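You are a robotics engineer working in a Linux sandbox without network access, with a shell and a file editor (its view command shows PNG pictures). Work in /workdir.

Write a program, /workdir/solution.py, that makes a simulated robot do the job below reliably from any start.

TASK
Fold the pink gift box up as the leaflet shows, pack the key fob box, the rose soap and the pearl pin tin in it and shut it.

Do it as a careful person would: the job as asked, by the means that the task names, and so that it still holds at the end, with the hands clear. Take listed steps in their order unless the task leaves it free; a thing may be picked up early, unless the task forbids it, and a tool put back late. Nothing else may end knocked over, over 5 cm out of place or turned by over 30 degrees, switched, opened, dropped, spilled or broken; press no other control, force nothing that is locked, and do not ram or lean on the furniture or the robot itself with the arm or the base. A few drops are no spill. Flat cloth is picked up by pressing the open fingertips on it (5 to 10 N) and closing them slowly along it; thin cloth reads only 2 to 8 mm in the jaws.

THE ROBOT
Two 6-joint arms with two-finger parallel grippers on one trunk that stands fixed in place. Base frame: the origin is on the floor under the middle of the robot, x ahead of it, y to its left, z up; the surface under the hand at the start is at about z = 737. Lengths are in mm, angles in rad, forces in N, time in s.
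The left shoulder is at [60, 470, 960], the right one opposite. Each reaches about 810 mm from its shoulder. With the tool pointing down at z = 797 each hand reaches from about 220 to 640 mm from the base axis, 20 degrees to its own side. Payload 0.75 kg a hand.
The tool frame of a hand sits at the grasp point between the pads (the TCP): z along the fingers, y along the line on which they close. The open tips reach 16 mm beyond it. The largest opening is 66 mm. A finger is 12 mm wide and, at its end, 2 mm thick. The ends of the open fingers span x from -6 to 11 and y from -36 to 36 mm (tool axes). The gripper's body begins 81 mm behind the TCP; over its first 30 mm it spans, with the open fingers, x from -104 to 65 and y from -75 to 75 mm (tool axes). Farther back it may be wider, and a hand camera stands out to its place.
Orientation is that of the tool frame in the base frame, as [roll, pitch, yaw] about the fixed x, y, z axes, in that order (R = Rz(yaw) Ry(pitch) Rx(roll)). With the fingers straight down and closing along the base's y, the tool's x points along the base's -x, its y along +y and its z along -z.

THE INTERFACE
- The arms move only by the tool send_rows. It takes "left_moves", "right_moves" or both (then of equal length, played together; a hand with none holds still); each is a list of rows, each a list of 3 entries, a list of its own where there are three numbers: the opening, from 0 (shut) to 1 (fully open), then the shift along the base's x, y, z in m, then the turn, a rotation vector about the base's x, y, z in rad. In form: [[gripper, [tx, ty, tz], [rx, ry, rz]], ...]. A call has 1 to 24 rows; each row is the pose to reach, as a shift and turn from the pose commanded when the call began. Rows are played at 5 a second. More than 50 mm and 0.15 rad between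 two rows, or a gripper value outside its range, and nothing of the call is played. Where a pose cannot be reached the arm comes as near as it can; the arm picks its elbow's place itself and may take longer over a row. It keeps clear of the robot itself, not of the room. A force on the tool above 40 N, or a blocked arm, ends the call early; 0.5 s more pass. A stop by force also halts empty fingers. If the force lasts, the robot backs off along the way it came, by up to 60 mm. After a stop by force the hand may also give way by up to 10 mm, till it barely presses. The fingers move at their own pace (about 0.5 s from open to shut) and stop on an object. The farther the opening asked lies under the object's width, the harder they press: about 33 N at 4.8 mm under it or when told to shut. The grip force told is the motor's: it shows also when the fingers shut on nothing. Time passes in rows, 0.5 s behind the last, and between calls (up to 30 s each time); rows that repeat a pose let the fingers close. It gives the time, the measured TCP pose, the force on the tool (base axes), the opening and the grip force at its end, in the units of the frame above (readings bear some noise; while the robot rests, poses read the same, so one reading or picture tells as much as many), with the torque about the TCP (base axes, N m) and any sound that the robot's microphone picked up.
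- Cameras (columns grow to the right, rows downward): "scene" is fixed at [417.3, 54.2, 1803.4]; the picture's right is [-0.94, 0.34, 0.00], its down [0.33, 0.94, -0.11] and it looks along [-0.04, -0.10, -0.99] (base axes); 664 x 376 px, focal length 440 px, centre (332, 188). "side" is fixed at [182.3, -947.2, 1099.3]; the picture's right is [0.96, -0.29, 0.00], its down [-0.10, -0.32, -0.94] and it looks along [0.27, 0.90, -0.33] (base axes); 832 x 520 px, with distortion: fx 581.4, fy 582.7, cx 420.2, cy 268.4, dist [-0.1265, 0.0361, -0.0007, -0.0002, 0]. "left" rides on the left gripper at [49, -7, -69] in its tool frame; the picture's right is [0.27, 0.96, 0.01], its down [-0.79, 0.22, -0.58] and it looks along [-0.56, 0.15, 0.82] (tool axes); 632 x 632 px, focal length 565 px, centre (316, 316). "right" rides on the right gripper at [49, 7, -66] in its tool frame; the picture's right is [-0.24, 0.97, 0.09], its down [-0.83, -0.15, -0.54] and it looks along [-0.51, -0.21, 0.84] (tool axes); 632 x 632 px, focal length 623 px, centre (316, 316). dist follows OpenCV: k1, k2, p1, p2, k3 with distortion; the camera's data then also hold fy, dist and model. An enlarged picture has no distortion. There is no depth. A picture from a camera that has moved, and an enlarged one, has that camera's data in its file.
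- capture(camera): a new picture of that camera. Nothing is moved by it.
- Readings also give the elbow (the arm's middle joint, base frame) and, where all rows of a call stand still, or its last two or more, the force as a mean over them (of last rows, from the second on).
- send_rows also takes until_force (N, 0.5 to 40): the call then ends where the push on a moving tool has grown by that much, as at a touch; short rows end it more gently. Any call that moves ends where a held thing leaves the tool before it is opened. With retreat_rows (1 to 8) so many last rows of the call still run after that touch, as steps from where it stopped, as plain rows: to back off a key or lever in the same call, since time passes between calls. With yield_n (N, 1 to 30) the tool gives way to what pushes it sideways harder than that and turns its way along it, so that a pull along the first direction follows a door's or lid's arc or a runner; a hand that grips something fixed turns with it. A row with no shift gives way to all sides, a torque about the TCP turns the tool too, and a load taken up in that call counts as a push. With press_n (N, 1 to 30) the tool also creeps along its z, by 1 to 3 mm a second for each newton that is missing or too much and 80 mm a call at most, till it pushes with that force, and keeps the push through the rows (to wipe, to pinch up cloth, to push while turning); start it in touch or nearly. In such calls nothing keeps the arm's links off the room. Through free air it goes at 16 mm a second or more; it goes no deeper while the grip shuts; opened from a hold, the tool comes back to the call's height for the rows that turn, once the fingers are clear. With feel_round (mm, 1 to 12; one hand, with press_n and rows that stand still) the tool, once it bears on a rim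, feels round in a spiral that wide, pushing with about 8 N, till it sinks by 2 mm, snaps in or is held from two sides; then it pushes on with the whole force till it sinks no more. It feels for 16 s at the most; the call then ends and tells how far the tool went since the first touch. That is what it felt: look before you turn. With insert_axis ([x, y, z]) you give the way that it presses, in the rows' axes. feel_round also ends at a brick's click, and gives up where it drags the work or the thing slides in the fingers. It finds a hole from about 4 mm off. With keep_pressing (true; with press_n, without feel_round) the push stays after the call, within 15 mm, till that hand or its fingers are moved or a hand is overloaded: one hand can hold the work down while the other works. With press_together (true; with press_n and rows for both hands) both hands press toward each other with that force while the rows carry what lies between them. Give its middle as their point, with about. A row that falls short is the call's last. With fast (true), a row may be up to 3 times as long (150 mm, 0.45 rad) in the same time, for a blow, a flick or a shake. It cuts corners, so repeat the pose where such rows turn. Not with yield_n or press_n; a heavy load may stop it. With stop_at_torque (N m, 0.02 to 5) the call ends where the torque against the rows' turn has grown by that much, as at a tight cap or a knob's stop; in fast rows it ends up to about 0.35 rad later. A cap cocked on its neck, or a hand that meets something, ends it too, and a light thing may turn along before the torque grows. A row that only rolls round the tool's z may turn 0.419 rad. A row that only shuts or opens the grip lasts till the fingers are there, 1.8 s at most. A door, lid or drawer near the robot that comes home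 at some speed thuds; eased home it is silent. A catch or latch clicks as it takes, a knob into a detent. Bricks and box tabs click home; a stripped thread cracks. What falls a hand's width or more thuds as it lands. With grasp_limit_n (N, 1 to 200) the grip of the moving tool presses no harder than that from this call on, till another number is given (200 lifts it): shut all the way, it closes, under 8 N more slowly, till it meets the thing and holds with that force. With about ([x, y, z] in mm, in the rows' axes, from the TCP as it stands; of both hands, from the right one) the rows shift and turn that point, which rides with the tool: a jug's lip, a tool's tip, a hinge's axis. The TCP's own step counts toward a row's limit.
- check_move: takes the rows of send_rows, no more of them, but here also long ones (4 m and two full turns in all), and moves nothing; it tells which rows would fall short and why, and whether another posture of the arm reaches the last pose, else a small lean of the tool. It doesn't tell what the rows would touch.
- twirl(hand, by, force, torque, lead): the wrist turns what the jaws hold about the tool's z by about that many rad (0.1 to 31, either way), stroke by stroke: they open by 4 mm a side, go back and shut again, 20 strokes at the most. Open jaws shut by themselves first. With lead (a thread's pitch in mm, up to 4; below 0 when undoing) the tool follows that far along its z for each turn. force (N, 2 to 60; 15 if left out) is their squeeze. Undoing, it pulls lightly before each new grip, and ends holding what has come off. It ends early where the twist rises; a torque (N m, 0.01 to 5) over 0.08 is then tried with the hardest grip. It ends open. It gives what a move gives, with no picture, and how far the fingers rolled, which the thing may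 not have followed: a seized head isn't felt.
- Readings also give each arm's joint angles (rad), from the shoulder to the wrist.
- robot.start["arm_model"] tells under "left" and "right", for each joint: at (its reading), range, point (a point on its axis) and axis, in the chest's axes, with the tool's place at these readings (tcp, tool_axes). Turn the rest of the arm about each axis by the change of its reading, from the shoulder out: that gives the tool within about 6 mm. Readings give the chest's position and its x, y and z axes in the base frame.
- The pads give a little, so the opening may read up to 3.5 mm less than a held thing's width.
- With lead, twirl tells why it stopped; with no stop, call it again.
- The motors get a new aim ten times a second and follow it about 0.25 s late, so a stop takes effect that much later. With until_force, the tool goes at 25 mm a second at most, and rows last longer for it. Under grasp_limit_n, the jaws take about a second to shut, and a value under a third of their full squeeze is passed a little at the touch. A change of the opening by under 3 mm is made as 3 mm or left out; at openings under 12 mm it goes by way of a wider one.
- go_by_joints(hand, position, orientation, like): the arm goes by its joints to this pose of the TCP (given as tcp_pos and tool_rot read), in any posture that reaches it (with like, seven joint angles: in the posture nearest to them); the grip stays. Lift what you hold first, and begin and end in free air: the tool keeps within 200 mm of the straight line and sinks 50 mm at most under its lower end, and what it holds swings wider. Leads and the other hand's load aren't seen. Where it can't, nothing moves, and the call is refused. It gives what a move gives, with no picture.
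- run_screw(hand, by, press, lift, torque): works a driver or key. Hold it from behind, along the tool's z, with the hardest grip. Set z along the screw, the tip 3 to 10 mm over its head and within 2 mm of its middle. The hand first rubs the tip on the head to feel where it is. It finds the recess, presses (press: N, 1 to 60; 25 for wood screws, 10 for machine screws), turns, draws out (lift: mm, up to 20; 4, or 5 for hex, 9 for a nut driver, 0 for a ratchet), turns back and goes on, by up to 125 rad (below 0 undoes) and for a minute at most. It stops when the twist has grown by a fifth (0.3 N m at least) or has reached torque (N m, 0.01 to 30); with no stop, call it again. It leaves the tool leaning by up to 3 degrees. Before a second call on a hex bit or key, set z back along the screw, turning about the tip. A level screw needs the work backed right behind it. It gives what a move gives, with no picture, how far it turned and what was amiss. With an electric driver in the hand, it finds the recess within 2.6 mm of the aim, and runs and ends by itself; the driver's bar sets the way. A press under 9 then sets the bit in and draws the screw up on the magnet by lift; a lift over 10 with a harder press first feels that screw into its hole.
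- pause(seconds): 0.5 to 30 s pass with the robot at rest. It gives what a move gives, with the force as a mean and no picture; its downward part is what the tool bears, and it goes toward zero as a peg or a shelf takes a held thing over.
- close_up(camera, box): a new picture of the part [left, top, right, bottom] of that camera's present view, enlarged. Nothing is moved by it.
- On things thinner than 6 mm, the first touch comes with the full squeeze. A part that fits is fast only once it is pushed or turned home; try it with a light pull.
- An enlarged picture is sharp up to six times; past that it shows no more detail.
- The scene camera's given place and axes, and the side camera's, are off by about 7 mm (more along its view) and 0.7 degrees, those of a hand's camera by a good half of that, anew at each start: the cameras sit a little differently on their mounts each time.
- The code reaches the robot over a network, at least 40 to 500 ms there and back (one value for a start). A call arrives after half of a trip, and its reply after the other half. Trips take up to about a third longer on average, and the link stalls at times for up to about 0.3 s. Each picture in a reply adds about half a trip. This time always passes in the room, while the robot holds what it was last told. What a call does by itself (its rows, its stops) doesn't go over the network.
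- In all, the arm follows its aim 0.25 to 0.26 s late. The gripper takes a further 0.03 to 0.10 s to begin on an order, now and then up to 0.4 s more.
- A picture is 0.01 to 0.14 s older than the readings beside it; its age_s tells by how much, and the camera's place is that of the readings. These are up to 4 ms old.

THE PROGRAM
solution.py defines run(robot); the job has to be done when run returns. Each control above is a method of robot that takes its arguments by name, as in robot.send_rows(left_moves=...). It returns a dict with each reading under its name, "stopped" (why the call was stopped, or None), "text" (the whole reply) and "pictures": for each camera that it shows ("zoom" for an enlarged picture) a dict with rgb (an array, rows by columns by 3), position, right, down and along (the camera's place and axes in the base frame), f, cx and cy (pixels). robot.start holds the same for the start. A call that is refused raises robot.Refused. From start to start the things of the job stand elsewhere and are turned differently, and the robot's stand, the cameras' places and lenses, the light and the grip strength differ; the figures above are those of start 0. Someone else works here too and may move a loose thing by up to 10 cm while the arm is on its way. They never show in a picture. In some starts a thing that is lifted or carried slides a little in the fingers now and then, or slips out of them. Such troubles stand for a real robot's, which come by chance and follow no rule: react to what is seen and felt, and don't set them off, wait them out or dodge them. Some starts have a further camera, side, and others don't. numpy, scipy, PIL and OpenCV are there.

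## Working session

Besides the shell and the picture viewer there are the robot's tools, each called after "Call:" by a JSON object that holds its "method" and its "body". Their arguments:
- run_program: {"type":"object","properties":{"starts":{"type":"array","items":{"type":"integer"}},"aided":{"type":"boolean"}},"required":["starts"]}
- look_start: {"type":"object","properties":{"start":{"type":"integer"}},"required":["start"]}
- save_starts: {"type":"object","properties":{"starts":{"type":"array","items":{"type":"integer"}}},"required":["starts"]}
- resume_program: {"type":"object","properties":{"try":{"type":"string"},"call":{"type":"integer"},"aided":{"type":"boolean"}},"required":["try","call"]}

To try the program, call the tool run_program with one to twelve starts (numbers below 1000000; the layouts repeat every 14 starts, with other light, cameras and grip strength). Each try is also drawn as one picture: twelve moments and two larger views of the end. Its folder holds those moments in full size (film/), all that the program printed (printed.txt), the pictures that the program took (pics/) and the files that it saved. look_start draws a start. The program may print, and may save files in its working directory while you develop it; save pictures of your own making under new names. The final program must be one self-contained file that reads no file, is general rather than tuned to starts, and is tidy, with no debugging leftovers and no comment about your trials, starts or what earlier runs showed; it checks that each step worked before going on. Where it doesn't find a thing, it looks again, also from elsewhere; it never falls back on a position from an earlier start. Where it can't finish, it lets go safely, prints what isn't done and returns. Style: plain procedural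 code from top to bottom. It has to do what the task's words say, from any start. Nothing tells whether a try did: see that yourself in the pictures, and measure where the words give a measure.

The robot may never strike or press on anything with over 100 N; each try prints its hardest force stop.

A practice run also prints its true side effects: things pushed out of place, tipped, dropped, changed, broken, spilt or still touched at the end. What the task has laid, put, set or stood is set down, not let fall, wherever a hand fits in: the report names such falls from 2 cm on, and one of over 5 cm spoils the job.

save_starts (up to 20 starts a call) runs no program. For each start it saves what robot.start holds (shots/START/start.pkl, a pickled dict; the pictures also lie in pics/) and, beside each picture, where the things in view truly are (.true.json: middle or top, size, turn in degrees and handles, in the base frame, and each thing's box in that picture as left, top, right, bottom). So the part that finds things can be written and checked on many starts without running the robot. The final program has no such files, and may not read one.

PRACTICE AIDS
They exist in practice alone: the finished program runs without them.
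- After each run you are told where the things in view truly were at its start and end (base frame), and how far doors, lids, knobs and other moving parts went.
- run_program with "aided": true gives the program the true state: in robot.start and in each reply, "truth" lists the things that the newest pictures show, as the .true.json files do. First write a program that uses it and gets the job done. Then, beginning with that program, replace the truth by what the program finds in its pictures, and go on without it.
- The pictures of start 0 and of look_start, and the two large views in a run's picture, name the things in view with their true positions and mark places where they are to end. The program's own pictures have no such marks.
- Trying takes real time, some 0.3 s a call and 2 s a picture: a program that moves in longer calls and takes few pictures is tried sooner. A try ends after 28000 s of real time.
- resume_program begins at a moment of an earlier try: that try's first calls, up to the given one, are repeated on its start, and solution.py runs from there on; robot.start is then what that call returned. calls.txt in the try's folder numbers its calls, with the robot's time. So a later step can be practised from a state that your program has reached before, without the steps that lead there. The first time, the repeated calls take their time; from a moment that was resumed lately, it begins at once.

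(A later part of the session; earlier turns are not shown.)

```bash
cd /workdir && cat src/c_see.py src/d_cal.py
```

```text
# ---------------------------------------------------------------- pictures

def view_of(reply, name):
    """A reply's picture with its camera; a hand's camera also in the tool's axes."""
    pic = reply['pictures'][name]
    axes = Rotation.from_matrix(np.column_stack([pic['right'], pic['down'], pic['along']])).as_matrix()
    rgb = cv2.GaussianBlur(np.asarray(pic['rgb'], np.float32), (0, 0), 0.9)
    return dict(rgb=rgb, place=np.array(pic['position'], float), axes=axes, f=pic['f'],
                centre=np.array([pic['cx'], pic['cy']]) - 0.5, hidden=np.zeros(rgb.shape[:2], np.float32))


def shifted(view, change):
    """The view from a camera moved by change[:3] (mm) and turned by change[3:] (degrees)."""
    return dict(view, place=view['place'] + change[:3], axes=rot(np.radians(change[3:])) @ view['axes'])


def scene_view(points=None):
    """A picture by the scene camera, enlarged on these points if there are any."""
    if points is None:
        view = view_of(S['robot'].capture(camera='scene'), 'scene')
    else:
        whole = shifted(view_of(S['robot'].start, 'scene'), S['scene']) if 'whole' not in S else shifted(S['whole'], S['scene'])
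        size = np.array(whole['rgb'].shape[1::-1])
        uv = project(whole, np.asarray(points))
        half = np.minimum(size * np.max((np.ptp(uv, axis=0) + 16) / size) / 2, size / 2)
        middle = np.clip((uv.min(0) + uv.max(0)) / 2, half, size - half)
        box = np.r_[middle - half, middle + half].round().astype(int).tolist()
        view = view_of(S['robot'].close_up(camera='scene', box=box), 'zoom')
    return shifted(view, S['scene'])


def hand_view(h):
    """A picture by a hand's camera, placed where the calibration says."""
    view = view_of(S['robot'].capture(camera=h), h)
    p, R = read_pose(h)
    place, axes = S['mount'].setdefault(h, (R.T @ (view['place'] - p), R.T @ view['axes']))
    q = ik(h, p, R)
    p, R = fk(h, q + S['offset'][h])
    return dict(view, place=p + R @ place, axes=R @ axes, joints=q)


def project(view, points):
    d = (points - view['place']) @ view['axes']
    return d[..., :2] / np.maximum(d[..., 2:], 1) * view['f'] + view['centre']


def sample(image, uv, outside=0):
    uv = np.clip(uv, -9e3, 9e3).astype(np.float32)
    return cv2.remap(image, uv[..., 0], uv[..., 1], cv2.INTER_LINEAR, borderValue=outside)


def from_above(view, corner, shape, step, z):
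    """The picture laid on the level z: rows run along the base's x, columns along its y."""
    x, y = np.meshgrid(corner[0] + step * np.arange(shape[0]), corner[1] + step * np.arange(shape[1]), indexing='ij')
    return sample(view['rgb'], project(view, np.dstack([x, y, np.full(x.shape, z)])))


def pinkness(rgb):
    return (rgb[..., 0] - rgb[..., 1]) / (rgb[..., 0] + rgb[..., 1] + 20)


def find_edges(view, points, along, outward, reach):
    """Where the card's pink ends near each point: (found, pixel, pixel normal)."""
    uv = project(view, points)
    n = (project(view, points + along) - uv)[:, ::-1] * [1, -1]
    n /= np.linalg.norm(n, axis=1, keepdims=True) + 1e-9
    n *= np.sign(np.sum(n * (project(view, points + outward) - uv), 1, keepdims=True))
    steps = np.arange(-reach - 5, reach + 6)
    rays = uv[:, None] + steps[None, :, None] * n[:, None]
    rgb, seen = sample(view['rgb'], rays), sample(view['hidden'], rays, 1) < 0.01
    red = rgb[..., 0]
    fall = -np.gradient(red, axis=1) * 2
    edge = np.zeros_like(seen)
    edge[:, 3:-3] = seen[:, :-6] & seen[:, 6:] & (pinkness(rgb)[:, :-6] > 0.03) & (red[:, 6:] < 0.85 * red[:, :-6])
    score = fall * edge * (1 - 0.5 * np.abs(steps) / steps[-1])
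    i, j = np.arange(len(uv)), np.clip(score.argmax(1), 1, len(steps) - 2)
    a, b, c = fall[i, j - 1], fall[i, j], fall[i, j + 1]
    fine = np.clip(0.5 * (a - c) / np.minimum(a - 2 * b + c, -1e-3), -1, 1)
    return score[i, j] > 10, uv + n * (steps[j] + fine)[:, None], n


# ---------------------------------------------------------------- the flat blank, and calibration on it

# Half of the blank's outline and one of its slots: x across, y from the inner wall to the lid's flap.
OUTLINE = [(0, -192.5), (29.3, -192.5), (33, -195.5), (62.5, -195.5), (66, -192.5), (80.7, -192.5), (83.7, -141),
           (83.7, -135.5), (88, -135.5), (88, -84), (90, -84), (90, -138.3), (127.5, -138.3), (137.5, -119),
           (137.5, -79.5), (139.5, -79.5), (139.5, 79.5), (137.5, 79.5), (137.5, 119), (127.5, 138.3), (90, 138.3),
           (90, 79.5), (86.5, 79.5), (86.5, 136), (83, 136), (83, 141.5), (91, 143.5), (100, 149), (109, 159),
           (118, 173), (127, 190.5), (127, 264), (83, 282), (83, 288.5), (77.5, 288.5), (66, 333.5), (0, 333.5)]
SLOT = [(29.5, -78), (29.5, -73), (66, -73), (66, -78), (29.5, -78)]
BLANK = np.array(OUTLINE + [(-x, y) for x, y in OUTLINE[::-1]])
CARD = 3.0


def at(x, y, z=0.0, pose=None):
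    """A point given in the box's axes (z from the table up), in the base frame."""
    pose = S['pose'] if pose is None else pose
    return pose[:3] + np.stack(np.broadcast_arrays(x, y, z), -1) @ turn(Z, pose[3]).T


def way(x, y, z=0.0):
    """A direction given in the box's axes, in the base frame."""
    return turn(Z, S['pose'][3]) @ [x, y, z]


def blank_edges(pose):
    """Points on the upper rim of the flat blank, with the directions along it and outward."""
    rows = []
    for chain in (np.array(OUTLINE), np.array(SLOT)):
        for a, b in zip(chain[:-1], chain[1:]):
            n, d = int(np.linalg.norm(b - a) / 4), unit(b - a)
            rows += [[a + (b - a) * (k + 0.5) / n, d, [d[1], -d[0]]] for k in range(n)]
    rows = np.concatenate([rows, np.array(rows) * [-1, 1]])
    rows = np.dstack([rows, np.zeros(rows.shape[:2])]) @ turn(Z, pose[3]).T
    return rows[:, 0] + pose[:3] + CARD * Z, rows[:, 1], rows[:, 2]


def fit_camera(view, pose, reaches, doubt):
    """The change of a camera that lays the blank's rim on the picture, and how many points then fit."""
    points, along, outward = blank_edges(pose)
    change, fitting = np.zeros(6), 0
    for reach in reaches:
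        found, uv, n = find_edges(shifted(view, change), points, along, outward, reach)

        def misses(c):
            miss = np.sum((project(shifted(view, c), points[found]) - uv[found]) * n[found], 1) * 6 / reach
            return np.r_[np.sign(miss) * np.sqrt(np.log1p(miss**2)), c / doubt]
        result = least_squares(misses, change, max_nfev=25)
        change, fitting = result.x, np.sum(np.abs(result.fun[:-6]) < 1)
    return change, fitting if fitting > 0.85 * found.sum() else 0


def find_blank(table):
    """Pose (x, y, z, yaw in degrees) of the flat blank as the scene camera has it."""
    step, corner = 5, np.array([-100, -750])
    pink = pinkness(from_above(scene_view(), corner, (230, 290), step, table))
    pink = np.clip(pink / 0.06, -0.5, 1).astype(np.float32)
    best = (0, None)
    for yaw in range(0, 360, 3):
        shape = at(*(BLANK - [0, 70]).T, pose=np.array([0, 0, 0, yaw]))[:, 1::-1] / step + 62
        inside = cv2.fillPoly(np.zeros((125, 125), np.float32), [shape.round().astype(np.int32)], 1)
        match = cv2.matchTemplate(pink, 2 * inside - cv2.dilate(inside, np.ones((9, 9))), cv2.TM_CCORR) / inside.sum()
        if match.max() > best[0]:
            middle = corner + (np.array(np.unravel_index(match.argmax(), match.shape)) + 62) * step
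            best = (match.max(), np.r_[at(0, -70, pose=np.r_[middle, table, yaw]), yaw])
    if best[0] < 0.55:
        raise RuntimeError('the flat box is not to be seen')
    pose = best[1]
    view = scene_view(at(*BLANK.T, pose=pose))
    for reach in (14, 8, 4):
        found, uv, n = find_edges(view, *blank_edges(pose), reach)
        flat = (blank_edges(pose)[0][found] - pose[:3]) @ turn(Z, pose[3])

        def misses(p):
            return np.sum((project(view, at(*flat.T, pose=np.insert(p, 2, table))) - uv[found]) * n[found], 1)
        pose = np.insert(least_squares(misses, np.delete(pose, 2), loss='cauchy', f_scale=reach / 4).x, 2, table)
    return pose, view


def calibration_poses(h):
    """Poses, leaning and rolled in various ways, from which a hand's camera looks at the blank."""
    view = view_of(S['robot'].start, h)
    p, R = read_pose(h, S['robot'].start)
    place, look = R.T @ (view['place'] - p), R.T @ view['axes'] @ unit([0, -0.22, 1])
    end = min((-100, 130), key=lambda y: np.linalg.norm(at(0, y) - SHOULDER[h]))
    poses = []
    for ahead, aside, roll in ((0.1, 0, 0), (0.6, 0.4, 50), (0.1, -0.4, 70), (0.7, -0.1, 0), (0.1, 0.4, -50), (0.5, -0.4, -70)):
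        choices = []
        for x in (-60, 0, 60):
            for y in (0.6 * end, end, 1.4 * end):
                out = heading(h, at(x, y))
                R = frame(ahead * out + aside * cross(Z, out) - Z, turn(Z, roll) @ -out)
                tip = at(x, y) - R @ (look * 270 + place - TIP)
                tip[2] = max(tip[2], S['pose'][2] + 110)
                off_blank = max(0, abs((tip - at(0, 0)) @ way(1, 0)) - 60) / 100
                choices.append((strain(h, tip, R) + off_blank + max(0, 330 - tip[0]) / 70 + abs(y - end) / 300, tip, R))
        cost, tip, R = min(choices, key=lambda c: c[0])
        if strain(h, tip, R) < 1 and tip[0] > 260:
            poses.append((tip, R))
    return poses


def finger_corners(h, views):
    """Pixels of the open fingers' foremost corners, with their places in the tool's axes."""
    brightest = np.max([v['rgb'].max(2) for v in views], 0)
    dark = cv2.morphologyEx((brightest < 0.55 * np.median(brightest[:150])).astype(np.uint8), cv2.MORPH_OPEN, np.ones((3, 3)))
    S['fingers'][h] = cv2.dilate(dark, np.ones((11, 11))).astype(np.float32)
    mounted = dict(views[0], place=S['mount'][h][0], axes=S['mount'][h][1])
    pixels = np.argwhere(dark)[:, ::-1]
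    pairs = []
    for side in (-1, 1):
        corner = TIP + [5, side * (OPENING / 2 + 0.4), 0]
        uv = project(mounted, corner)
        onward = sum(unit(uv - project(mounted, corner + d)) for d in ([-1, 0, 0], [0.15, 0.6 * side, -1]))
        near = pixels[np.linalg.norm(pixels - uv, axis=1) < 110]
        if len(near) > 200:
            found = near[np.argsort(near @ onward)[-3:]].mean(0)
            if np.all(np.abs(found - mounted['centre']) < mounted['centre'] - 6):
                pairs.append((corner, found))
    return pairs


def calibrate(pose, scene):
    """Look at the blank with both hands, and find the errors of the joints and of all cameras."""
    sights, corners = {}, {}
    for h in HANDS:
        views = []
        for tip, R in calibration_poses(h):
            swing({h: (tip, R)}, grip=1.0)
            views.append(hand_view(h))
        park(h)
        corners[h], sights[h] = finger_corners(h, views), []
        for view in views:
            view['hidden'] = S['fingers'][h]
            fits = [fit_camera(view, pose, reaches + (18, 10, 6, 4), np.repeat([12, 3], 3)) for reaches in ((100, 70, 50, 30), (60, 30))]
            change, fitting = max(fits, key=lambda f: f[1])
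            if fitting > 60:
                sights[h].append(shifted(view, change))
        if len(sights[h]) < 3:
            raise RuntimeError('the %s hand does not see the flat box well' % h)

    def unpack(v):
        arms = dict(zip(HANDS, v[4:].reshape(2, 12)))
        mounts = {h: (S['mount'][h][0] + a[6:9], rot(np.radians(a[9:])) @ S['mount'][h][1]) for h, a in arms.items()}
        return pose + v[:4], {h: np.radians(a[:6]) for h, a in arms.items()}, mounts

    def misses(v):
        true_pose, offsets, mounts = unpack(v)
        spin = turn(Z, v[3])
        out = [v / np.r_[12, 12, 5, 0.8, np.tile([1.8, 1.2, 1.2, 2.5, 2, 2.5, 5, 5, 5, 0.4, 0.4, 0.4], 2)]]
        for h in HANDS:
            place, axes = mounts[h]
            for view in sights[h]:
                p, R = fk(h, view['joints'] + offsets[h])
                seen = spin @ view['axes'] @ axes.T
                out.append(true_pose[:3] + spin @ (view['place'] - pose[:3]) - seen @ place - p)
                out.append(np.degrees(rvec(seen @ R.T)) / 0.4)
            for corner, uv in corners[h]:
                out.append((project(dict(sights[h][0], place=place, axes=axes), corner) - uv) / 2.5)
        return np.concatenate(out)
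    result = least_squares(misses, np.zeros(28), loss='soft_l1', f_scale=2)
    S['pose'], S['offset'], S['mount'] = unpack(result.x)
    S['debug'] = result.x, result.fun[28:], {h: (len(sights[h]), len(corners[h])) for h in HANDS}  # DEV
    spin = turn(Z, result.x[3])
    moved = np.r_[S['pose'][:3] + spin @ (scene['place'] - pose[:3]) - scene['place'], 0, 0, result.x[3]]
    points = blank_edges(S['pose'])
    found, uv, n = find_edges(shifted(scene, moved), *points, 6)

    def scene_misses(c):
        miss = np.sum((project(shifted(scene, c), points[0][found]) - uv[found]) * n[found], 1)
        return np.r_[miss, c / np.repeat([8, 0.7], 3)]
    S['scene'] = S['scene'] + least_squares(scene_misses, moved, loss='soft_l1').x
```

```bash
cd /workdir && cat src/f_fold.py src/g_lid.py src/z_dev.py
```

```text
# ---------------------------------------------------------------- folding

def width(h):
    return S['reply'][h + '_gripper_width']


def friction(h, tip, R):
    """How much the joints' friction adds to the force that a hand reads when it presses down."""
    return np.abs(tip_joints(h, tip + Z, R) - tip_joints(h, tip, R)) @ (SLACK * STIFFNESS) * 1000


def easy_axes(h, places, across=None):
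    """Axes, as upright as the reach allows, in which a hand gets to all these places."""
    out = heading(h, np.mean(places, axis=0))
    choices = []
    for lean in np.arange(0, 1.01, 0.1):
        for x in [-out] if across is None else [cross(across, Z), cross(Z, across)]:
            R = frame(lean * out - Z, x)
            choices.append((max(strain(h, p, R) for p in places) + lean / 2, R))
    return min(choices, key=lambda c: c[0])[1]


def hover(h, tip, R, grip, height=90):
    """Bring the fingers to a height over a place, rising first if they are low."""
    level = max(tip[2] + height, S['pose'][2] + 90)
    if aim(h)[0][2] < level - 15:
        move(h, np.r_[aim(h)[0][:2], level])
    swing({h: (np.r_[tip[:2], level], R)}, grip)


def slide_blank(goal, spots):
    """Press on the flat blank with both hands and draw it to another pose."""
    change = goal - S['pose']
    change[3] = (change[3] + 180) % 360 - 180
    steps = np.linspace(0, 1, 3 + int(max(np.linalg.norm(change[:2]) / 6, abs(change[3]) / 2)))
    paths = {h: [at(*spots[h], CARD, pose=S['pose'] + t * change) for t in steps] for h in HANDS}
    for h, path in paths.items():
        hover(h, path[0], easy_axes(h, path), 0)
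        move(h, path[0] + 12 * Z)
    together(**{h: [paths[h][0], to(force=-7 * Z)] for h in HANDS})
    together(150, **{h: [to(p, force=-7 * Z) for p in paths[h]] for h in HANDS})
    together(**{h: [to(), tip_now(h) + 10 * Z] for h in HANDS})
    S['pose'] = goal


def rocking_axes(h, hinge, out, leans):
    """Axes of a hand that straddles a crease, tilted along it as little as the reach allows."""
    crease = cross(out, Z)
    choices = []
    for tilt in np.radians(np.arange(-30, 31, 5)):
        for x in (crease, -crease):
            R = frame(np.sin(tilt) * crease - np.cos(tilt) * Z, x)
            worst = max(strain(h, hinge + turn(crease, a) @ (25 * out), turn(crease, a) @ R) for a in leans)
            choices.append((2 * worst**2 + abs(tilt) + 0.3 * (x @ heading(h, hinge)), R))
    return min(choices, key=lambda c: c[0])[1]


def raise_flap(h, hinge, out, length, R, resting=0):
    """Raise a flap with one hand, crease it past upright, and end holding it upright.

    One finger stands on the card inside the crease, the other squeezes the flap's cut edge, and the
    hand rocks on the first. Each rock leaves the flap resting higher, till the fingers shut on its faces."""
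    crease, press = cross(out, Z), min(18, 25 - friction(h, hinge, R))
    hinge = foot = hinge + (CARD + 5 * abs(R[2, 0])) * Z

    def rocked(a, gap, force, grip=None, height=0):
        return to(foot + height * Z + turn(crease, a) @ out * gap / 2, turn(crease, a) @ R, grip, -force * Z)

    def drift(a):
        return out * ((tip_now(h) - foot) @ out - width(h) / 2 * np.cos(np.radians(a)))
    for stroke in range(9):
        reach = length * np.cos(np.radians(resting))
        foot, force = hinge - min(61 - reach, 16) * out, press if resting < 15 else min(press, 13)
        if stroke == 0:
            hover(h, *rocked(-2, OPENING, 0)[:2], 1)
            move(h, rocked(-2, OPENING, 0, height=25))
        move(h, rocked(-2, OPENING, 0, height=9))
        if resting > 31:
            break
        push(h, rocked(-2, OPENING, 0), rocked(-2, OPENING, force))
        push(h, rocked(-2, OPENING - 4, force, (reach - 12) / OPENING), rest=5, grasp_limit_n=14)
        tr('shut %.0f' % resting + G(h), h)  # DEV
        foot = foot + drift(0)
        inside, before, last = width(h) + 1 - reach, resting, 0
        while last < 40 and width(h) > reach - 8 and inside > 1:
            last += 8.4
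            push(h, *[rocked(a, width(h) - 4, force - a / 12) for a in np.linspace(last - 7, last, 4)], grasp_limit_n=14 + last / 100)
            if width(h) > reach - 8 or before > 20:
                resting = max(resting, 0.55 * (last + before) - 3, 32 * (width(h) < reach - 8))
        tr('rocked %d' % last + G(h), h)  # DEV
        foot = foot + drift(last)
        hinge = foot + max(inside - 2, -4) * out
        push(h, rocked(last, width(h), 5), rocked(last, OPENING, 5, 1), *[rocked(a, OPENING, 5) for a in np.arange(last, -2, -5)],
             rocked(-2, OPENING, 0, height=9))
    else:
        raise RuntimeError('the flap slips from the fingers')
    push(h, rocked(-2, OPENING, 0), *[rocked(-2, gap + 6, 6, gap / OPENING) for gap in np.linspace(60, 0, 10)], rest=3, grasp_limit_n=25)
    tr('pinch' + G(h), h)  # DEV
    if width(h) > 12:
        raise RuntimeError('the flap does not come up')
    foot = foot + drift(0)
    push(h, *[rocked(a, CARD, 1) for a in range(0, 40, 3)], grasp_limit_n=200)
    tr('over' + G(h), h)  # DEV
    push(h, *[rocked(a, CARD, 0) for a in np.linspace(39, -5, 8)])


def let_go(h, opening=0.7, rise=75):
    push(h, to(grip=opening), to(), to(), aim(h)[0] + rise * Z, speed=120, grasp_limit_n=200)


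def hold_down(h, place, across, force=10, opening=1.0, lean=20):
    """Press the card on the table with both fingertips of a hand."""
    out = heading(h, place)
    crease = cross(across, Z)
    R = easy_across(h, place, across, lean)
    tip = place + 5 * abs(R[2, 0]) * Z
    hover(h, tip, R, opening)
    move(h, tip + 12 * Z)
    push(h, tip, to(force=-force * Z))


def easy_across(h, place, across, lean=20):
    along = cross(across, Z)
    along = along * np.sign(along @ heading(h, place))
    choices = []
    for tilt in np.radians(np.arange(0, 41, 5)):
        R = frame(np.sin(tilt) * along - np.cos(tilt) * Z, along)
        choices.append((2 * strain(h, place, R)**2 + abs(tilt - np.radians(lean)) + 0.0, R))
        R = frame(np.sin(tilt) * along - np.cos(tilt) * Z, -along)
        choices.append((2 * strain(h, place, R)**2 + abs(tilt - np.radians(lean)) + 0.2, R))
    return min(choices, key=lambda c: c[0])[1]


def fold_ear(h, sx, sy, first, angle=160):
    """Pinch an ear from above and twist it round its crease into the box."""
    hinge, spin = at(86.5 * sx, 78.3 * sy, 35), sx * sy
    choices = []
    for lean in np.arange(0, 0.4, 0.05):
        for flip in (1, -1):
            tilt = turn(cross(heading(h, hinge), Z), np.degrees(lean))
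            R = frame(-Z, way(0, sy * flip))
            path = [(hinge + turn(Z, spin * a) @ way(0, 36 * sy), tilt @ turn(Z, spin * a) @ R) for a in np.linspace(first, angle, 25)]
            choices.append((2 * max(strain(h, *p) for p in path[::3])**2 + 2 * lean + max(np.abs(np.diff([tip_joints(h, *p)[5] for p in path]))), path))
    path = min(choices, key=lambda c: c[0])[1]
    tip, R = path[0]
    qs(h, *path[0]); qs(h, *path[-1])  # DEV
    hover(h, tip, R, 0.6, height=60)
    move(h, tip)
    push(h, to(grip=0), rest=3, grasp_limit_n=200)
    push(h, *[to(*p) for p in path[1:]], speed=100)
    tr('twisted' + G(h), h)  # DEV
    push(h, *[to(*p) for p in path[:14:-1]], speed=100)
    let_go(h, 0.5, 60)


def polar(r, a):
    return r * np.array([np.cos(np.radians(a)), np.sin(np.radians(a))])


def press_over(h, hinge, out, length, R, angle):
    """Push a standing flap right over and press it down, so that it springs back only to upright."""
    def finger(a, r):
        x, z = polar(r, a) + polar(2.5, a - 90)
        return hinge + x * out + (z + 1.5) * Z
    start = hinge + (length * 0.5 + 25) * out + (length - 22) * Z
    hover(h, start, R, 0, height=55)
    move(h, start)
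    push(h, *[finger(a, length - 12) for a in (65, 85, 105)])
    for a in [115, 125, 135] + list(np.arange(141, angle + 1, 4)):
        move(h, finger(a, length - 7), speed=50)
        tr('%d %s' % (a, effort(h).round()), h)  # DEV
        if np.linalg.norm(S['reply'][h + '_contact_force']) > 31:
            break
    relax(h)
    push(h, *[finger(a, length - 9) for a in (145, 130, 110, 90, 75)], finger(75, length - 9) + 40 * Z, speed=100)


def roll_front(h, R):
    """Push the front wall up, and roll its inner wall over the ears till the tabs are in their slots."""
    crease = cross(way(0, -1), Z)

    def finger(place, lean, gap, force=0):
        tilt = turn(crease, lean)
        return to(at(0, *place) + tilt @ way(0, -gap / 2), tilt @ R, gap / OPENING, -force * Z)

    def on_wall(wall, r):
        return [-81.6, 1.5] + polar(r, 180 - wall)

    def on_inner(wall, slope, r=40):
        return on_wall(wall, 59) + polar(r, slope) + polar(2, slope + 90)
    push(h, *[finger(on_wall(a, 59) + [0, 5], a / 5, 0) for a in range(0, 66, 8)])
    tr('lifted', h)  # DEV
    push(h, to(grip=0.6), to(), finger([-115, 110], 0, 40), finger([-150, 110], -25, 0), finger([-160, 20], -33, 0), speed=120)
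    tr('free', h); side(at(0, -100, 40))  # DEV
    push(h, *[finger(on_wall(a, 46), -33, 0) for a in range(22, 95, 10)])
    tr('up', h)  # DEV
    push(h, finger(on_wall(55, 46), -33, 0), finger(on_wall(33, 50), -33, 0), finger(on_wall(33, 75), -30, 0), finger(on_inner(35, 90), -25, 0), speed=100)
    hold_down(OTHER[h], at(0, 100, CARD), way(1, 0), 8, 0.2, 30)
    S['pose'] = true_pose(); tr('rest')  # DEV
    save('up')  # DEV
    for group in (((45, 70, -25, 0), (60, 42, -20, 10), (70, 18, -15, 35), (77, 0, -10, 60)), ((81, -20, -10, 58), (82, -35, -8, 52)), ((85, -50, -4, 41), (87, -65, 0, 28)), ((90, -80, 4, 14),)):
        push(h, *[finger(on_inner(wall, slope), lean, gap, 5 * (slope < 20)) for wall, slope, lean, gap in group])
        tr('roll' + G(h), h); side(at(0, -100, 40))  # DEV
    push(h, to(grip=0, force=-5 * Z), rest=4)
    tr('pinch' + G(h), h)  # DEV

# ---------------------------------------------------------------- the lid

def lid_pose(back, lid, flap, r):
    """Pose of fingers that hold the lid's flap from its free edge, r from its crease."""
    y, z = [81.7, 1.5] + polar(52.9, back) + polar(152.6, back + lid) + polar(r, back + lid + flap)
    return at(0, y, z), frame(-way(0, *polar(1, back + lid + flap)), way(1, 0))


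def steps(*marks, size=8):
    """Rows of angles that lead through the marks in small steps."""
    return [row for a, b in zip(marks, marks[1:]) for row in np.linspace(a, b, 2 + int(np.abs(np.subtract(a, b)).max() / size))[1:]]


def carry_flap(h, change, *marks):
    push(h, *[to(p, R @ change) for p, R in [lid_pose(*m, 20) for m in steps(*marks)]], speed=120, rest=8)


def raise_lid(h):
    """Tip the tray till the lid is off the table, take the lid by its flap, and crease the back wall and the lid."""
    tip, R = aim(OTHER[h])
    push(OTHER[h], to(tip + 6 * Z, turn(way(1, 0), 16) @ R))
    change = easiest(h, [lid_pose(*m, 20) for m in steps((14, 0, 21), (35, 0, 0), (95, 0, 0), (15, 88, 0), size=15)])
    leaning = lid_pose(35, 0, 0, 20)[1] @ change

    def under(angle, r):
        return at(0, *([81.7, 1.5] + polar(r, angle) + polar(OPENING / 2, 125)))
    hover(h, under(10, 285), leaning, 1, height=60)
    move(h, under(10, 285))
    move(h, under(13, 225))
    side(at(0, 200, 80), 200); tr('scoop')  # DEV
    push(OTHER[h], to(tip, R), to(force=-12 * Z))
    push(h, *[under(angle, 225) for angle in (20, 27, 35)], speed=100)
    push(h, to(lid_pose(36, 0, 0, 20)[0], grip=0), rest=4, speed=100)
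    tr('pinch' + G(h), h)  # DEV
    carry_flap(h, change, (36, 0, 0), (98, 0, 0))
    tr('up', h)  # DEV
    carry_flap(h, change, (98, 0, 0), (12, 90, 0))
    tr('lid', h)  # DEV
    carry_flap(h, change, (12, 90, 0), (33, 50, 0))
    let_go(h, 1, 60)


def wing_frame(sx, back, lid, s=110):
    """A point of a wing's crease, and the directions along the lid, outward, and to the lid's inside."""
    along = way(0, *polar(1, back + lid))
    return at(82.1 * sx, *([81.7, 1.5] + polar(52.9, back))) + s * along, along, way(sx, 0), way(0, *polar(1, back + lid + 90))


def twist_wing(h, sx, back, lid):
    hinge, along, out, inward = wing_frame(sx, back, lid)
    spokes = [polar(1, a) @ [out, inward] for a in np.linspace(0, 128, 17)]
    poses = [(hinge + 31 * spoke, frame(-along, spoke)) for spoke in spokes]
    change = easiest(h, poses[::2], [0])
    path = [to(p, R @ change) for p, R in poses]
    qs(h, *path[0][:2]); qs(h, *path[-1][:2])  # DEV
    hover(h, path[0][0] + 60 * along, path[0][1], 1, height=50)
    move(h, path[0][0] + 60 * along, path[0])
    push(h, to(grip=0), rest=3)
    tr('pinch' + G(h), h)  # DEV
    push(h, *path[1:], speed=100, rest=6)
    tr('twisted' + G(h), h); side(hinge, 150)  # DEV
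    push(h, *path[:8:-1], speed=100)
    push(h, to(grip=0.4), to(), to(), aim(h)[0] + 50 * along + 20 * out, speed=100)


def squeeze_wing(h, sx, back, lid):
    hinge, along, out, inward = wing_frame(sx, back, lid)

    def straddle(angle, r):
        behind, on_wing = np.array([-r, -3]), polar(r, angle) + polar(3, angle - 90)
        middle, across = (behind + on_wing) / 2 @ [out, inward], (on_wing - behind) @ [out, inward]
        return hinge + middle, frame(-along, cross(across, along)), np.linalg.norm(across) / OPENING
    poses = [straddle(a, r) for a, r in ((55, 34), (75, 35), (95, 37), (115, 39), (135, 41), (155, 42))]
    change = easiest(h, [p[:2] for p in poses], [0])
    path = [to(p, R @ change, grip) for p, R, grip in poses]
    qs(h, *path[0][:2]); qs(h, *path[-1][:2])  # DEV
    hover(h, path[0][0] + 105 * along, path[0][1], path[0][2], height=0)
    move(h, path[0])
    tr('astride' + G(h), h); side(hinge, 150)  # DEV
    push(h, *path[1:4])
    tr('half' + G(h), h)  # DEV
    push(h, *path[4:], rest=8)
    tr('squeezed' + G(h), h); side(hinge, 150)  # DEV
    push(h, *path[::-1], speed=100)
    move(h, path[0][0] + 105 * along)

# ---------------------------------------------------------------- DEV helpers
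import pickle, base64, zlib, re
np.set_printoptions(suppress=True, precision=1, linewidth=170)
T = {}
SHORT = {'left side': 'Ls', 'right side': 'Rs', 'left front ear': 'Lfe', 'right front ear': 'Rfe', 'left back ear': 'Lbe', 'right back ear': 'Rbe',
         'front wall': 'fw', 'wall top': 'top', 'inner wall': 'in', 'back wall': 'bw', 'lid': 'lid', 'left lid wing': 'Lw', 'right lid wing': 'Rw', 'lid flap': 'flap'}


class Spy:
    def __init__(self, robot, n=0):
        self.r = robot; self.n = n; self.start = robot.start; self.Refused = robot.Refused; self.eat(robot.start)
    def eat(self, r):
        if r.get('truth') is not None:
            T['fresh'] = set()
            for x in r['truth']:
                k = x['name'].replace('pink gift box ', ''); T[k] = x; T['fresh'].add(k)
        for l in r.get('text', '').split('\n'):
            if l and not re.match(r'(time|left_|right_|chest|left joints|right joints)', l) and 'pictures' in r and not r['pictures']: print('   [%d] %s' % (self.n, l[:200]))
    def __getattr__(self, k):
        def f(**kw):
            self.n += 1
            r = getattr(self.r, k)(**kw); self.eat(r)
            if 'short by' in r.get('text', ''): print([(m, [(round(g, 2), (np.array(t) * 1000).round(1).tolist(), np.round(w, 3).tolist()) for g, t, w in kw[m][:3]]) for m in kw if 'moves' in m], r['right_joint angles'])
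            return r
        return f


def true_pose():
    b = T['pink gift box']
    t0, e0 = S['t0'], S['e0']
    sp = turn(Z, e0[3] - t0[3])
    return np.r_[(e0[:3] + sp @ (np.array(b['centre']) - t0[:3]))[:2], e0[2], b['yaw'] + e0[3] - t0[3]]


def local(p):
    return (p - S['pose'][:3]) @ turn(Z, S['pose'][3])


def tr(tag='', *hands):
    s = ''
    if 'pink gift box' in T:
        s = ' '.join('%s%s%.1f' % (v, '=' if k in T['fresh'] else '~', T[k]['now']) for k, v in SHORT.items() if k in T and abs(T[k]['now']) >= 1)
        if 't0' in S:
            p = true_pose(); s += ' box%s %.0f t%s' % (local(p[:3])[:2].round(0), (p[3] - S['pose'][3] + 180) % 360 - 180, T['pink gift box']['tilt'])
    for h in hands:
        s += ' | %s %s e%s F%s' % (h[0], local(tip_now(h)), local(tip_now(h)) - local(aim(h)[0]), (np.array(S['reply'][h + '_contact_force']) @ turn(Z, S['pose'][3])).round(0))
    print('[%d]' % S['robot'].n, tag, s)


def save(name):
    d = {k: v for k, v in S.items() if k not in ('robot', 'reply')}
    d['T'] = T; d['n'] = S['robot'].n
    d['reply'] = {k: v for k, v in S['reply'].items() if k != 'pictures'}
    open(name + '.state', 'w').write(base64.b64encode(zlib.compress(pickle.dumps(d))).decode())
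    print('SAVED', name, 'call', d['n'])


def restore(robot):
    d = pickle.loads(zlib.decompress(base64.b64decode(STATE)))
    T.update(d.pop('T')); S.update(d); S['robot'] = Spy(robot, d['n'])
    S.setdefault('goal', {h: tip_pose(h, S['aim'][h]) + (np.zeros(3),) for h in HANDS})


def dev_begin(robot):
    robot = Spy(robot)
    begin(robot)
    w = view_of(robot.start, 'scene'); w['rgb'] = np.zeros(w['rgb'].shape, np.uint8); S['whole'] = w
    if 'side' in robot.start['pictures']:
        w = view_of(robot.start, 'side'); w['rgb'] = None; w['hidden'] = None; S['sidecam'] = w
    return robot


def mark_truth():
    if 'pink gift box' in T:
        b = T['pink gift box']
        S['t0'], S['e0'] = np.r_[b['centre'], b['yaw']], S['pose'].copy()
        print('pose', S['pose'], 'true', S['t0'], b['foot_top_z'])


def side(p=None, r=130):
    p = at(0, 0, 40) if p is None else p
    v = S['sidecam']; uv = project(v, p); w = r * v['f'] / np.linalg.norm(p - v['place'])
    S['robot'].close_up(camera='side', box=[int(max(0, uv[0] - w * 1.6)), int(max(0, uv[1] - w)), int(min(832, uv[0] + w * 1.6)), int(min(520, uv[1] + w))])


def top(p=None, r=130):
    p = at(0, 0, 40) if p is None else p
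    scene_view([p + r * d for d in (X, -X, Y, -Y)])


def load(path):
    d = pickle.loads(zlib.decompress(base64.b64decode(open(path).read())))
    T.update(d.pop('T')); S.update(d)


def qs(h, p, R):
    print('   q', h, np.degrees(tip_joints(h, p, R)).round(0), 'strain %.2f' % strain(h, p, R))


def G(h):
    return ' %.1f/%.0f' % (S['reply'][h + '_gripper_width'], S['reply'][h + '_grasp_force'])


def prologue(robot):
    robot = dev_begin(robot)
    S['scene'] = np.zeros(6)
    park(*HANDS)
    S['pose'], view = find_blank(737)
    calibrate(S['pose'], view)
    x, f, n = S.pop('debug'); print(n, np.abs(f).max())
    mark_truth(); save('cal')



def peek(h, p, r=20):
    v = hand_view(h); uv = project(v, p); w = max(52, r * v['f'] / np.linalg.norm(p - v['place']))
    uv = np.clip(uv, w, 631 - w)
    S['robot'].close_up(camera=h, box=[int(uv[0] - w), int(uv[1] - w), int(uv[0] + w), int(uv[1] + w)])
```

```bash
cd /workdir && for f in e18 e23 e20 e25 e26_click e27 e28; do echo "#### $f"; cat exp/$f.py; done; cat runs/057_start4/printed.txt | cut -c1-220
```

```text
#### e18
def run(robot):
    restore(robot)
    top(r=300)
    for h, x, y in (('right', 86.5, 30), ('right', -86.5, 45)):
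        out = way(np.sign(x), 0)
        R = rocking_axes(h, at(x, y), out, (-3, 20, 45))
        print('FLAP', x, y, 'tilt', np.degrees(np.arcsin(R[2, 0])).round())
        raise_flap(h, at(x, y), out, 53, R)
        p = true_pose()
        push(h, aim(h)[0] + [370 - p[0], -10 - p[1], 0])
        let_go(h)
        top(r=300); tr('done'); S['pose'] = true_pose()
    park('right'); top(r=300); tr('end'); print(S['pose']); save('sides')
#### e23
def run(robot):
    restore(robot)
    for k in ('left back ear', 'right back ear', 'right lid wing'): SHORT.pop(k)
    top(r=250)
    hold_down('left', at(0, -115, CARD), way(1, 0), 14, 0.55)
    for sx, angle in ((1, 165), (-1, 165)):
        hinge, out = at(86.5 * sx, 25), way(sx, 0)
        R = easy_across('right', hinge, out, 15)
        press_over('right', hinge, out, 53, R, angle)
        tr('done'); S['pose'] = true_pose()
    let_go('left', 0.55)
    park(*HANDS)
    top(r=250); tr('end'); S['pose'] = true_pose(); print(S['pose']); save('sides')
#### e20
def run(robot):
    restore(robot)
    SHORT.pop('right lid wing')
    for h, sy, y, angle in (('left', -1, 130, 160), ('right', 1, -120, 160)):
        hold_down(OTHER[h], at(0, y, CARD), way(1, 0), 8)
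        for sx in (1, -1):
            fold_ear(h, sx, sy, -20, angle)
            tr('done'); S['pose'] = true_pose()
        let_go(OTHER[h], 1)
        park(*HANDS)
    top(r=200); side(); tr('end'); print(S['pose']); save('ears')
    for k in ('left back ear', 'right back ear'): SHORT.pop(k)
    h, hinge, out = 'left', at(0, -141.2), way(0, -1)
    hold_down('right', at(0, 110, CARD), way(1, 0), 10, 1, 30)
    R = rocking_axes(h, hinge, out, (-3, 20, 42))
    raise_flap(h, hinge, out, 51.3, R)
    tr('curled'); S['pose'] = true_pose(); save('curled')
#### e25
def run(robot):
    restore(robot)
    for k in ('left back ear', 'right back ear', 'right lid wing', 'left side', 'left front ear'): SHORT.pop(k)
    h, hinge, out = 'left', at(0, -81.6, 30), way(0, -1)
    crease = cross(way(0, -1), Z)
    R = rocking_axes(h, at(0, -141.2), out, (-3, 20, 42))

    def both(outer, inner, force=0):
        d = np.subtract(inner, outer)
        return to(at(0, *np.add(inner, outer) / 2), turn(crease, -np.degrees(np.arctan2(d[1], d[0]))) @ R, min(1, np.linalg.norm(d) / OPENING), -force * Z)

    def on_wall(wall, r):
        return [-81.6, 1.5] + polar(r, 180 - wall)

    def straddle(o):
        return both(o, o + polar(46, 52))
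    for aa in ((0, 8, 16, 24, 32), (40, 48, 56, 64)):
        push(h, *[to(at(0, *on_wall(a, 57) + [0, 4]), turn(crease, a / 5) @ R) for a in aa])
        tr('lifted', h)
    R = rocking_axes(h, hinge, out, (-52, -25, 5))
    push(h, to(grip=0.6), to(), at(0, -125, 115), speed=120)
    move(h, straddle(np.array([-185, 90])), straddle(np.array([-170, 22])))
    tr('rest'); save('rest')
    push(h, *[straddle(on_wall(w, 42) - polar(2, 90 - w)) for w in (25, 37, 50, 65, 78, 89)])
    tr('up' + G(h), h)
    for o, i in (((-89, 42), (-51, 70)), ((-95, 48), (-50, 61)), ((-95, 46), (-50, 53)), ((-93, 40), (-52, 45)),
                 ((-91, 36), (-53, 41)), ((-90, 33), (-55, 37)), ((-89, 30), (-57, 33)), ((-88, 27), (-60, 29)), ((-86, 22), (-66, 23))):
        move(h, both(o, i), speed=50)
        tr('roll' + G(h) + str(effort(h).round()), h)
        if effort(h)[2] < -20: side(at(0, -100, 40)); return
    side(at(0, -100, 40))
    relax(h)
    push(h, both((-78.4, 20), (-78.3, 20)), rest=4)
    tr('pinch' + G(h), h); side(at(0, -100, 40)); save('pinched')
    push(h, to(force=-10 * Z))
    tr('down' + G(h), h)
    let_go(h, 0.5); tr('free')
    let_go('right', 0.2)
    park(*HANDS)
    side(); top(r=250); tr('end'); S['pose'] = true_pose(); print(S['pose']); save('front')
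#### e26_click
def run(robot):
    restore(robot)
    for k in ('left back ear', 'right back ear', 'right lid wing', 'left side', 'left front ear', 'right side', 'right front ear'): SHORT.pop(k)
    h = 'left'
    tip, R = aim(h)
    push(h, to(force=-6 * Z), rest=6)
    let_go('right', 1)
    S['pose'] = true_pose(); tr('free', h)
    p = at(70, local(tip_now(h))[1] + 2.5, 59); Rr = frame(way(-0.35, -0.5, -1), way(0, -1))
    qs('right', p, Rr)
    swing({'right': (p + way(10, 60, 40), Rr)}, 0); move('right', p + 20 * Z); move('right', p + 6 * Z)
    tr('above', 'right'); side(p, 100)
    push(h, to(grip=0), rest=4, grasp_limit_n=9)
    tr('loose' + G(h), h)
    for z in (1, -2, -4, -5, -5, -5, -5, -5, -5, -5, -5, -5):
        move('right', p + z * Z, speed=50)
        tr('press' + G(h) + str(effort('right').round()), 'right')
        if np.linalg.norm(S['reply']['right_contact_force']) > 33: break
    push('right', to(), rest=15); tr('wait' + G(h), 'right'); side(p, 100)
    relax('right'); push('right', p + way(10, 40, 50))
    let_go(h, 0.5); tr('free')
#### e27
def run(robot):
    restore(robot)
    for k in ('left back ear', 'left side', 'left front ear', 'right side', 'right front ear'): SHORT.pop(k)
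    h = 'left'
    push(h, to(force=-6 * Z), rest=6)
    let_go('right', 1)
    S['pose'] = true_pose()
    p = at(70, local(tip_now(h))[1] + 2.5, 59); Rr = frame(way(-0.35, -0.5, -1), way(0, -1))
    swing({'right': (p + way(10, 60, 40), Rr)}, 0); move('right', p + 20 * Z); move('right', p + 6 * Z)
    push(h, to(grip=0), rest=4, grasp_limit_n=7)
    for z in (-3, -5, -5, -5, -5, -5, -5, -5, -5, -5, -5, -5):
        move('right', p + z * Z, speed=50)
        if 'click' in S['reply']['text']: break
        if S['reply']['right_contact_force'][2] > 18:
            push('right', to(), rest=12)
            tr('press' + G(h), 'right')
        if 'click' in S['reply']['text']: break
    relax('right'); push('right', p + way(10, 40, 50))
    push(h, to(grip=0, force=-8 * Z), rest=3, grasp_limit_n=200)
    park('right'); tr('clicked'); S['pose'] = true_pose(); save('clicked')
    for k in ('front wall', 'wall top', 'inner wall'): SHORT.pop(k)
    tip, R = aim(h)
    push(h, to(tip + 8 * Z, turn(way(1, 0), 5) @ R)); tr('tilted', h)
    marks = steps((35, 0, 0), (92, 0, 0), (40, 80, 0), (48, 45, 0))
    change = easiest('right', [lid_pose(*m, 22) for m in marks[::2]] + [lid_pose(3, 0, 32, 22)])
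    R0 = lid_pose(35, 0, 0, 22)[1] @ change
    def under(b, r):
        return at(0, *([81.7, 1.5] + polar(r, b) + polar(25, 125)))
    hover('right', under(2, 275), R0, 50 / OPENING)
    qs('right', under(2, 275), R0)
    move('right', under(2, 275)); move('right', under(2, 230)); side(at(0, 200, 80), 200)
    together(100, left=[to(tip, R), to(force=-12 * Z)], right=[under(6, 230)])
    push('right', *[under(b, 230) for b in (12, 18, 24, 30, 35)], speed=100); tr('35', h, 'right')
    push('right', to(lid_pose(37, 0, 0, 22)[0], R0, 0), rest=4); tr('pinch' + G('right'), 'right')
    for a, b in (((37, 0, 0), (92, 0, 0)), ((92, 0, 0), (40, 80, 0)), ((40, 80, 0), (48, 45, 0))):
        push('right', *[to(p, Q @ change) for p, Q in [lid_pose(*m, 22) for m in steps(a, b)]], speed=120, rest=8)
        tr(str(b) + G('right'), 'right'); qs('right', *aim('right')); side(at(0, 100, 120), 200)
    let_go('right', 1, 60); park('right'); side(at(0, 100, 120), 200); top(); tr('end'); S['pose'] = true_pose(); save('lidup')
#### e28
def run(robot):
    restore(robot)
    for k in ('left back ear', 'right back ear', 'left side', 'left front ear', 'right side', 'right front ear', 'front wall', 'wall top', 'inner wall'): SHORT.pop(k)
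    push('left', to(), aim('left')[0] + [-10, 45, 0], speed=100)
    top(r=300); S['pose'] = true_pose()
    raise_lid('right')
    park('right'); top(r=250); tr('raised'); S['pose'] = true_pose(); save('lidup')
    for sx in (1, -1):
        twist_wing('right', sx, T['back wall']['now'], T['lid']['now'])
        tr('free')
        squeeze_wing('right', sx, T['back wall']['now'], T['lid']['now'])
        park('right'); top(r=250); tr('done'); S['pose'] = true_pose()
    save('wings')
[274] scoop bw~-2.0 Rw=1.3 box[-1.  2.] -0 t15
[277] pinch 1.8/33 bw~-2.0 lid=11.1 Rw=1.3 flap=-1.8 box[0. 1.] 1 t2 | r [ -2.2 266.6 133. ] e[-2.2  2.5 -1. ] F[-0.  1.  2.]
[279] up bw=90.4 lid=10.6 Rw=1.3 flap=-2.8 box[0. 0.] 1 t0 | r [ -1.5  49.6 225.6] e[-1.5 -0.7  0.8] F[ 5. 10. -2.]
[280] lid bw~90.4 lid=88.3 Rw=1.3 box[0. 0.] 1 t0 | r [ -2.   96.3 184. ] e[-2.  -1.2  2.7] F[ 1. -0.  5.]
[284] raised bw=30.1 lid=44.4 Rw=1.3 box[0. 0.] 1 t0
SAVED lidup call 284
   q right [  57.    9.  116.   12.   42. -130.] strain 0.00
   q right [ 53.  17. 102.  12.  49.  -5.] strain 0.00
[289] pinch 1.8/33 bw=29.3 lid=45.0 box[0. 0.] 0 t0 | r [114.2 156.9 132.5] e[ 1.1  0.  -1.6] F[-2. -1.  2.]
[291] twisted 2.0/33 bw=31.4 lid=41.5 Rw=123.5 flap=-25.6 box[0. 0.] 0 t0 | r [ 65.5 133.3 141.4] e[ 2.5 -0.   0.9] F[4. 6. 1.]
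[294] free bw=29.9 lid=42.1 Rw=67.7 flap=-10.8 box[0. 0.] 0 t0
   q right [ 52.  13. 110.  16.  44. -20.] strain 0.00
   q right [ 47.  16. 105.  17.  46.  26.] strain 0.00
   [297] stops so far: 1, the hardest at 40 N
   [297] stopped in row 4 (right hand): the force on the tool passed its limit at 40 N (the readings are from after the stop); the commanded pose is now the measured one
Traceback (most recent call last):
  File "solution.py", line 955, in run
    squeeze_wing('right', sx, T['back wall']['now'], T['lid']['now'])
    ~~~~~~~~~~~~^^^^^^^^^^^^^^^^^^^^^^^^^^^^^^^^^^^^^^^^^^^^^^^^^^^^^
  File "solution.py", line 816, in squeeze_wing
    move(h, path[0])
    ~~~~^^^^^^^^^^^^
  File "solution.py", line 212, in move
    drive({h: line(h, points, speed)}, free=[h], rest=2)
    ~~~~~^^^^^^^^^^^^^^^^^^^^^^^^^^^^^^^^^^^^^^^^^^^^^^^
  File "solution.py", line 183, in drive
    raise RuntimeError('a move was stopped: %s' % (stopped or 'out of reach'))
RuntimeError: a move was stopped: stopped in row 4 (right hand): the force on the tool passed its limit at 40 N (the readings are from after the stop); the commanded pose is now the measured one
```

View /workdir/start0/pics/000_scene.png

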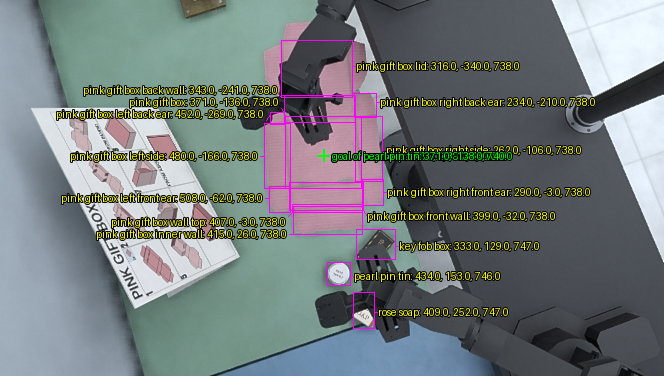

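```bash
cd /workdir && ls v runs/057_start4 runs/057_start4/pics runs/057_start4/film; cat sheet.py grid.py; cat runs/057_start4/calls.txt | tail -32 | cut -c1-150
```

```text
runs/057_start4:
calls.txt
film
film.png
lidup.state
pics
printed.txt
solution.py

runs/057_start4/film:
00_581s.png
01_581s.png
02_614s.png
03_614s.png
04_614s.png
05_648s.png
06_648s.png
07_682s.png
08_682s.png
09_682s.png
10_710s.png
11_710s.png

runs/057_start4/pics:
327_zoom.json
327_zoom.png
332_zoom.json
332_zoom.png
343_zoom.json
343_zoom.png
352_zoom.json
352_zoom.png

v:
a.png
b.png
scenes.png
import sys,glob,cv2,numpy as np
# sheet.py RUN [first_call] [cols] [width] [pattern]
run=sorted(glob.glob('runs/'+sys.argv[1]+'*'))[-1]
a=sys.argv[2] if len(sys.argv)>2 else '1'
cols=int(sys.argv[3]) if len(sys.argv)>3 else 3
w=int(sys.argv[4]) if len(sys.argv)>4 else 560
fs=sorted(glob.glob(run+'/pics/*'+(sys.argv[5] if len(sys.argv)>5 else '')+'*.png'),key=lambda f:int(f.split('/')[-1].split('_')[0]))
num=lambda f:int(f.split('/')[-1].split('_')[0])
if ',' in a: fs=[f for f in fs if str(num(f)) in a.split(',')]
elif a.startswith('-'): fs=fs[int(a):]
elif ':' in a: fs=[f for f in fs if int(a.split(':')[0])<=num(f)<=int(a.split(':')[1])]
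else: fs=[f for f in fs if num(f)>=int(a)]
h=int(w*.625);ims=[]
for f in fs:
    im=cv2.imread(f);s=min(w/im.shape[1],h/im.shape[0]);im=cv2.resize(im,None,fx=s,fy=s,interpolation=cv2.INTER_AREA)[:h,:w]
    o=np.zeros((h,w,3),np.uint8);o[:im.shape[0],:im.shape[1]]=im;cv2.putText(o,f.split('/')[-1][:-4],(4,16),0,.55,(0,255,255),2);ims.append(o)
while len(ims)%cols: ims.append(np.zeros((h,w,3),np.uint8))
cv2.imwrite('v/a.png',np.vstack([np.hstack(ims[i:i+cols]) for i in range(0,len(ims),cols)]))
print(run,len(fs))
import cv2,glob,numpy as np,sys
run=sorted(glob.glob('runs/*'))[-1]
fs=sorted(glob.glob(run+'/pics/*.png'),key=lambda f:int(f.split('/')[-1].split('_')[0]))
fs=[fs[int(i)] for i in sys.argv[1].split(',')]; hh=int(sys.argv[2]) if len(sys.argv)>2 else 420
ims=[cv2.imread(f) for f in fs]
cv2.imwrite('v/a.png',np.hstack([cv2.resize(i,(i.shape[1]*hh//i.shape[0],hh),interpolation=cv2.INTER_AREA) for i in ims]))
266 628.0 s send_rows
267 630.6 s send_rows
268 632.6 s send_rows
269 633.0 s close_up
270 634.7 s send_rows
271 639.4 s send_rows
272 641.0 s send_rows
273 642.6 s send_rows
274 642.9 s close_up
275 645.4 s send_rows
276 647.6 s send_rows
277 649.6 s send_rows
278 654.5 s send_rows
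279 656.1 s send_rows
280 660.9 s send_rows
281 664.5 s send_rows
282 667.3 s send_rows
283 672.0 s send_rows
284 672.2 s close_up
285 677.4 s send_rows
286 682.2 s send_rows
287 683.6 s send_rows
288 685.6 s send_rows
289 687.2 s send_rows
290 692.0 s send_rows
291 696.5 s send_rows
292 696.8 s close_up
293 701.0 s send_rows
294 703.4 s send_rows
295 705.0 s send_rows
296 707.8 s send_rows
297 709.4 s send_rows
```

```bash
cd /workdir && python3 sheet.py 057 1 2 760; ls runs/00[2-5]*/pics | head -60
```

```text
runs/057_start4 4
runs/002_start0/pics:
000_left.json
000_left.png
000_right.json
000_right.png
000_scene.json
000_scene.png
000_side.json
000_side.png
001_zoom.json
001_zoom.png
002_zoom.json
002_zoom.png
003_zoom.json
003_zoom.png
005_scene.json
005_scene.png
006_zoom.json
006_zoom.png
007_zoom.json
007_zoom.png
008_zoom.json
008_zoom.png
009_zoom.json
009_zoom.png

runs/003_start4/pics:
000_left.json
000_left.png
000_right.json
000_right.png
000_scene.json
000_scene.png
000_side.json
000_side.png
002_scene.json
002_scene.png
003_zoom.json
003_zoom.png
004_zoom.json
004_zoom.png
005_zoom.json
005_zoom.png
009_left.json
009_left.png
012_left.json
012_left.png
016_left.json
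016_left.png
020_left.json
020_left.png
023_left.json
023_left.png
027_left.json
027_left.png
030_left.json
030_left.png
034_left.json
034_left.png
038_left.json
```

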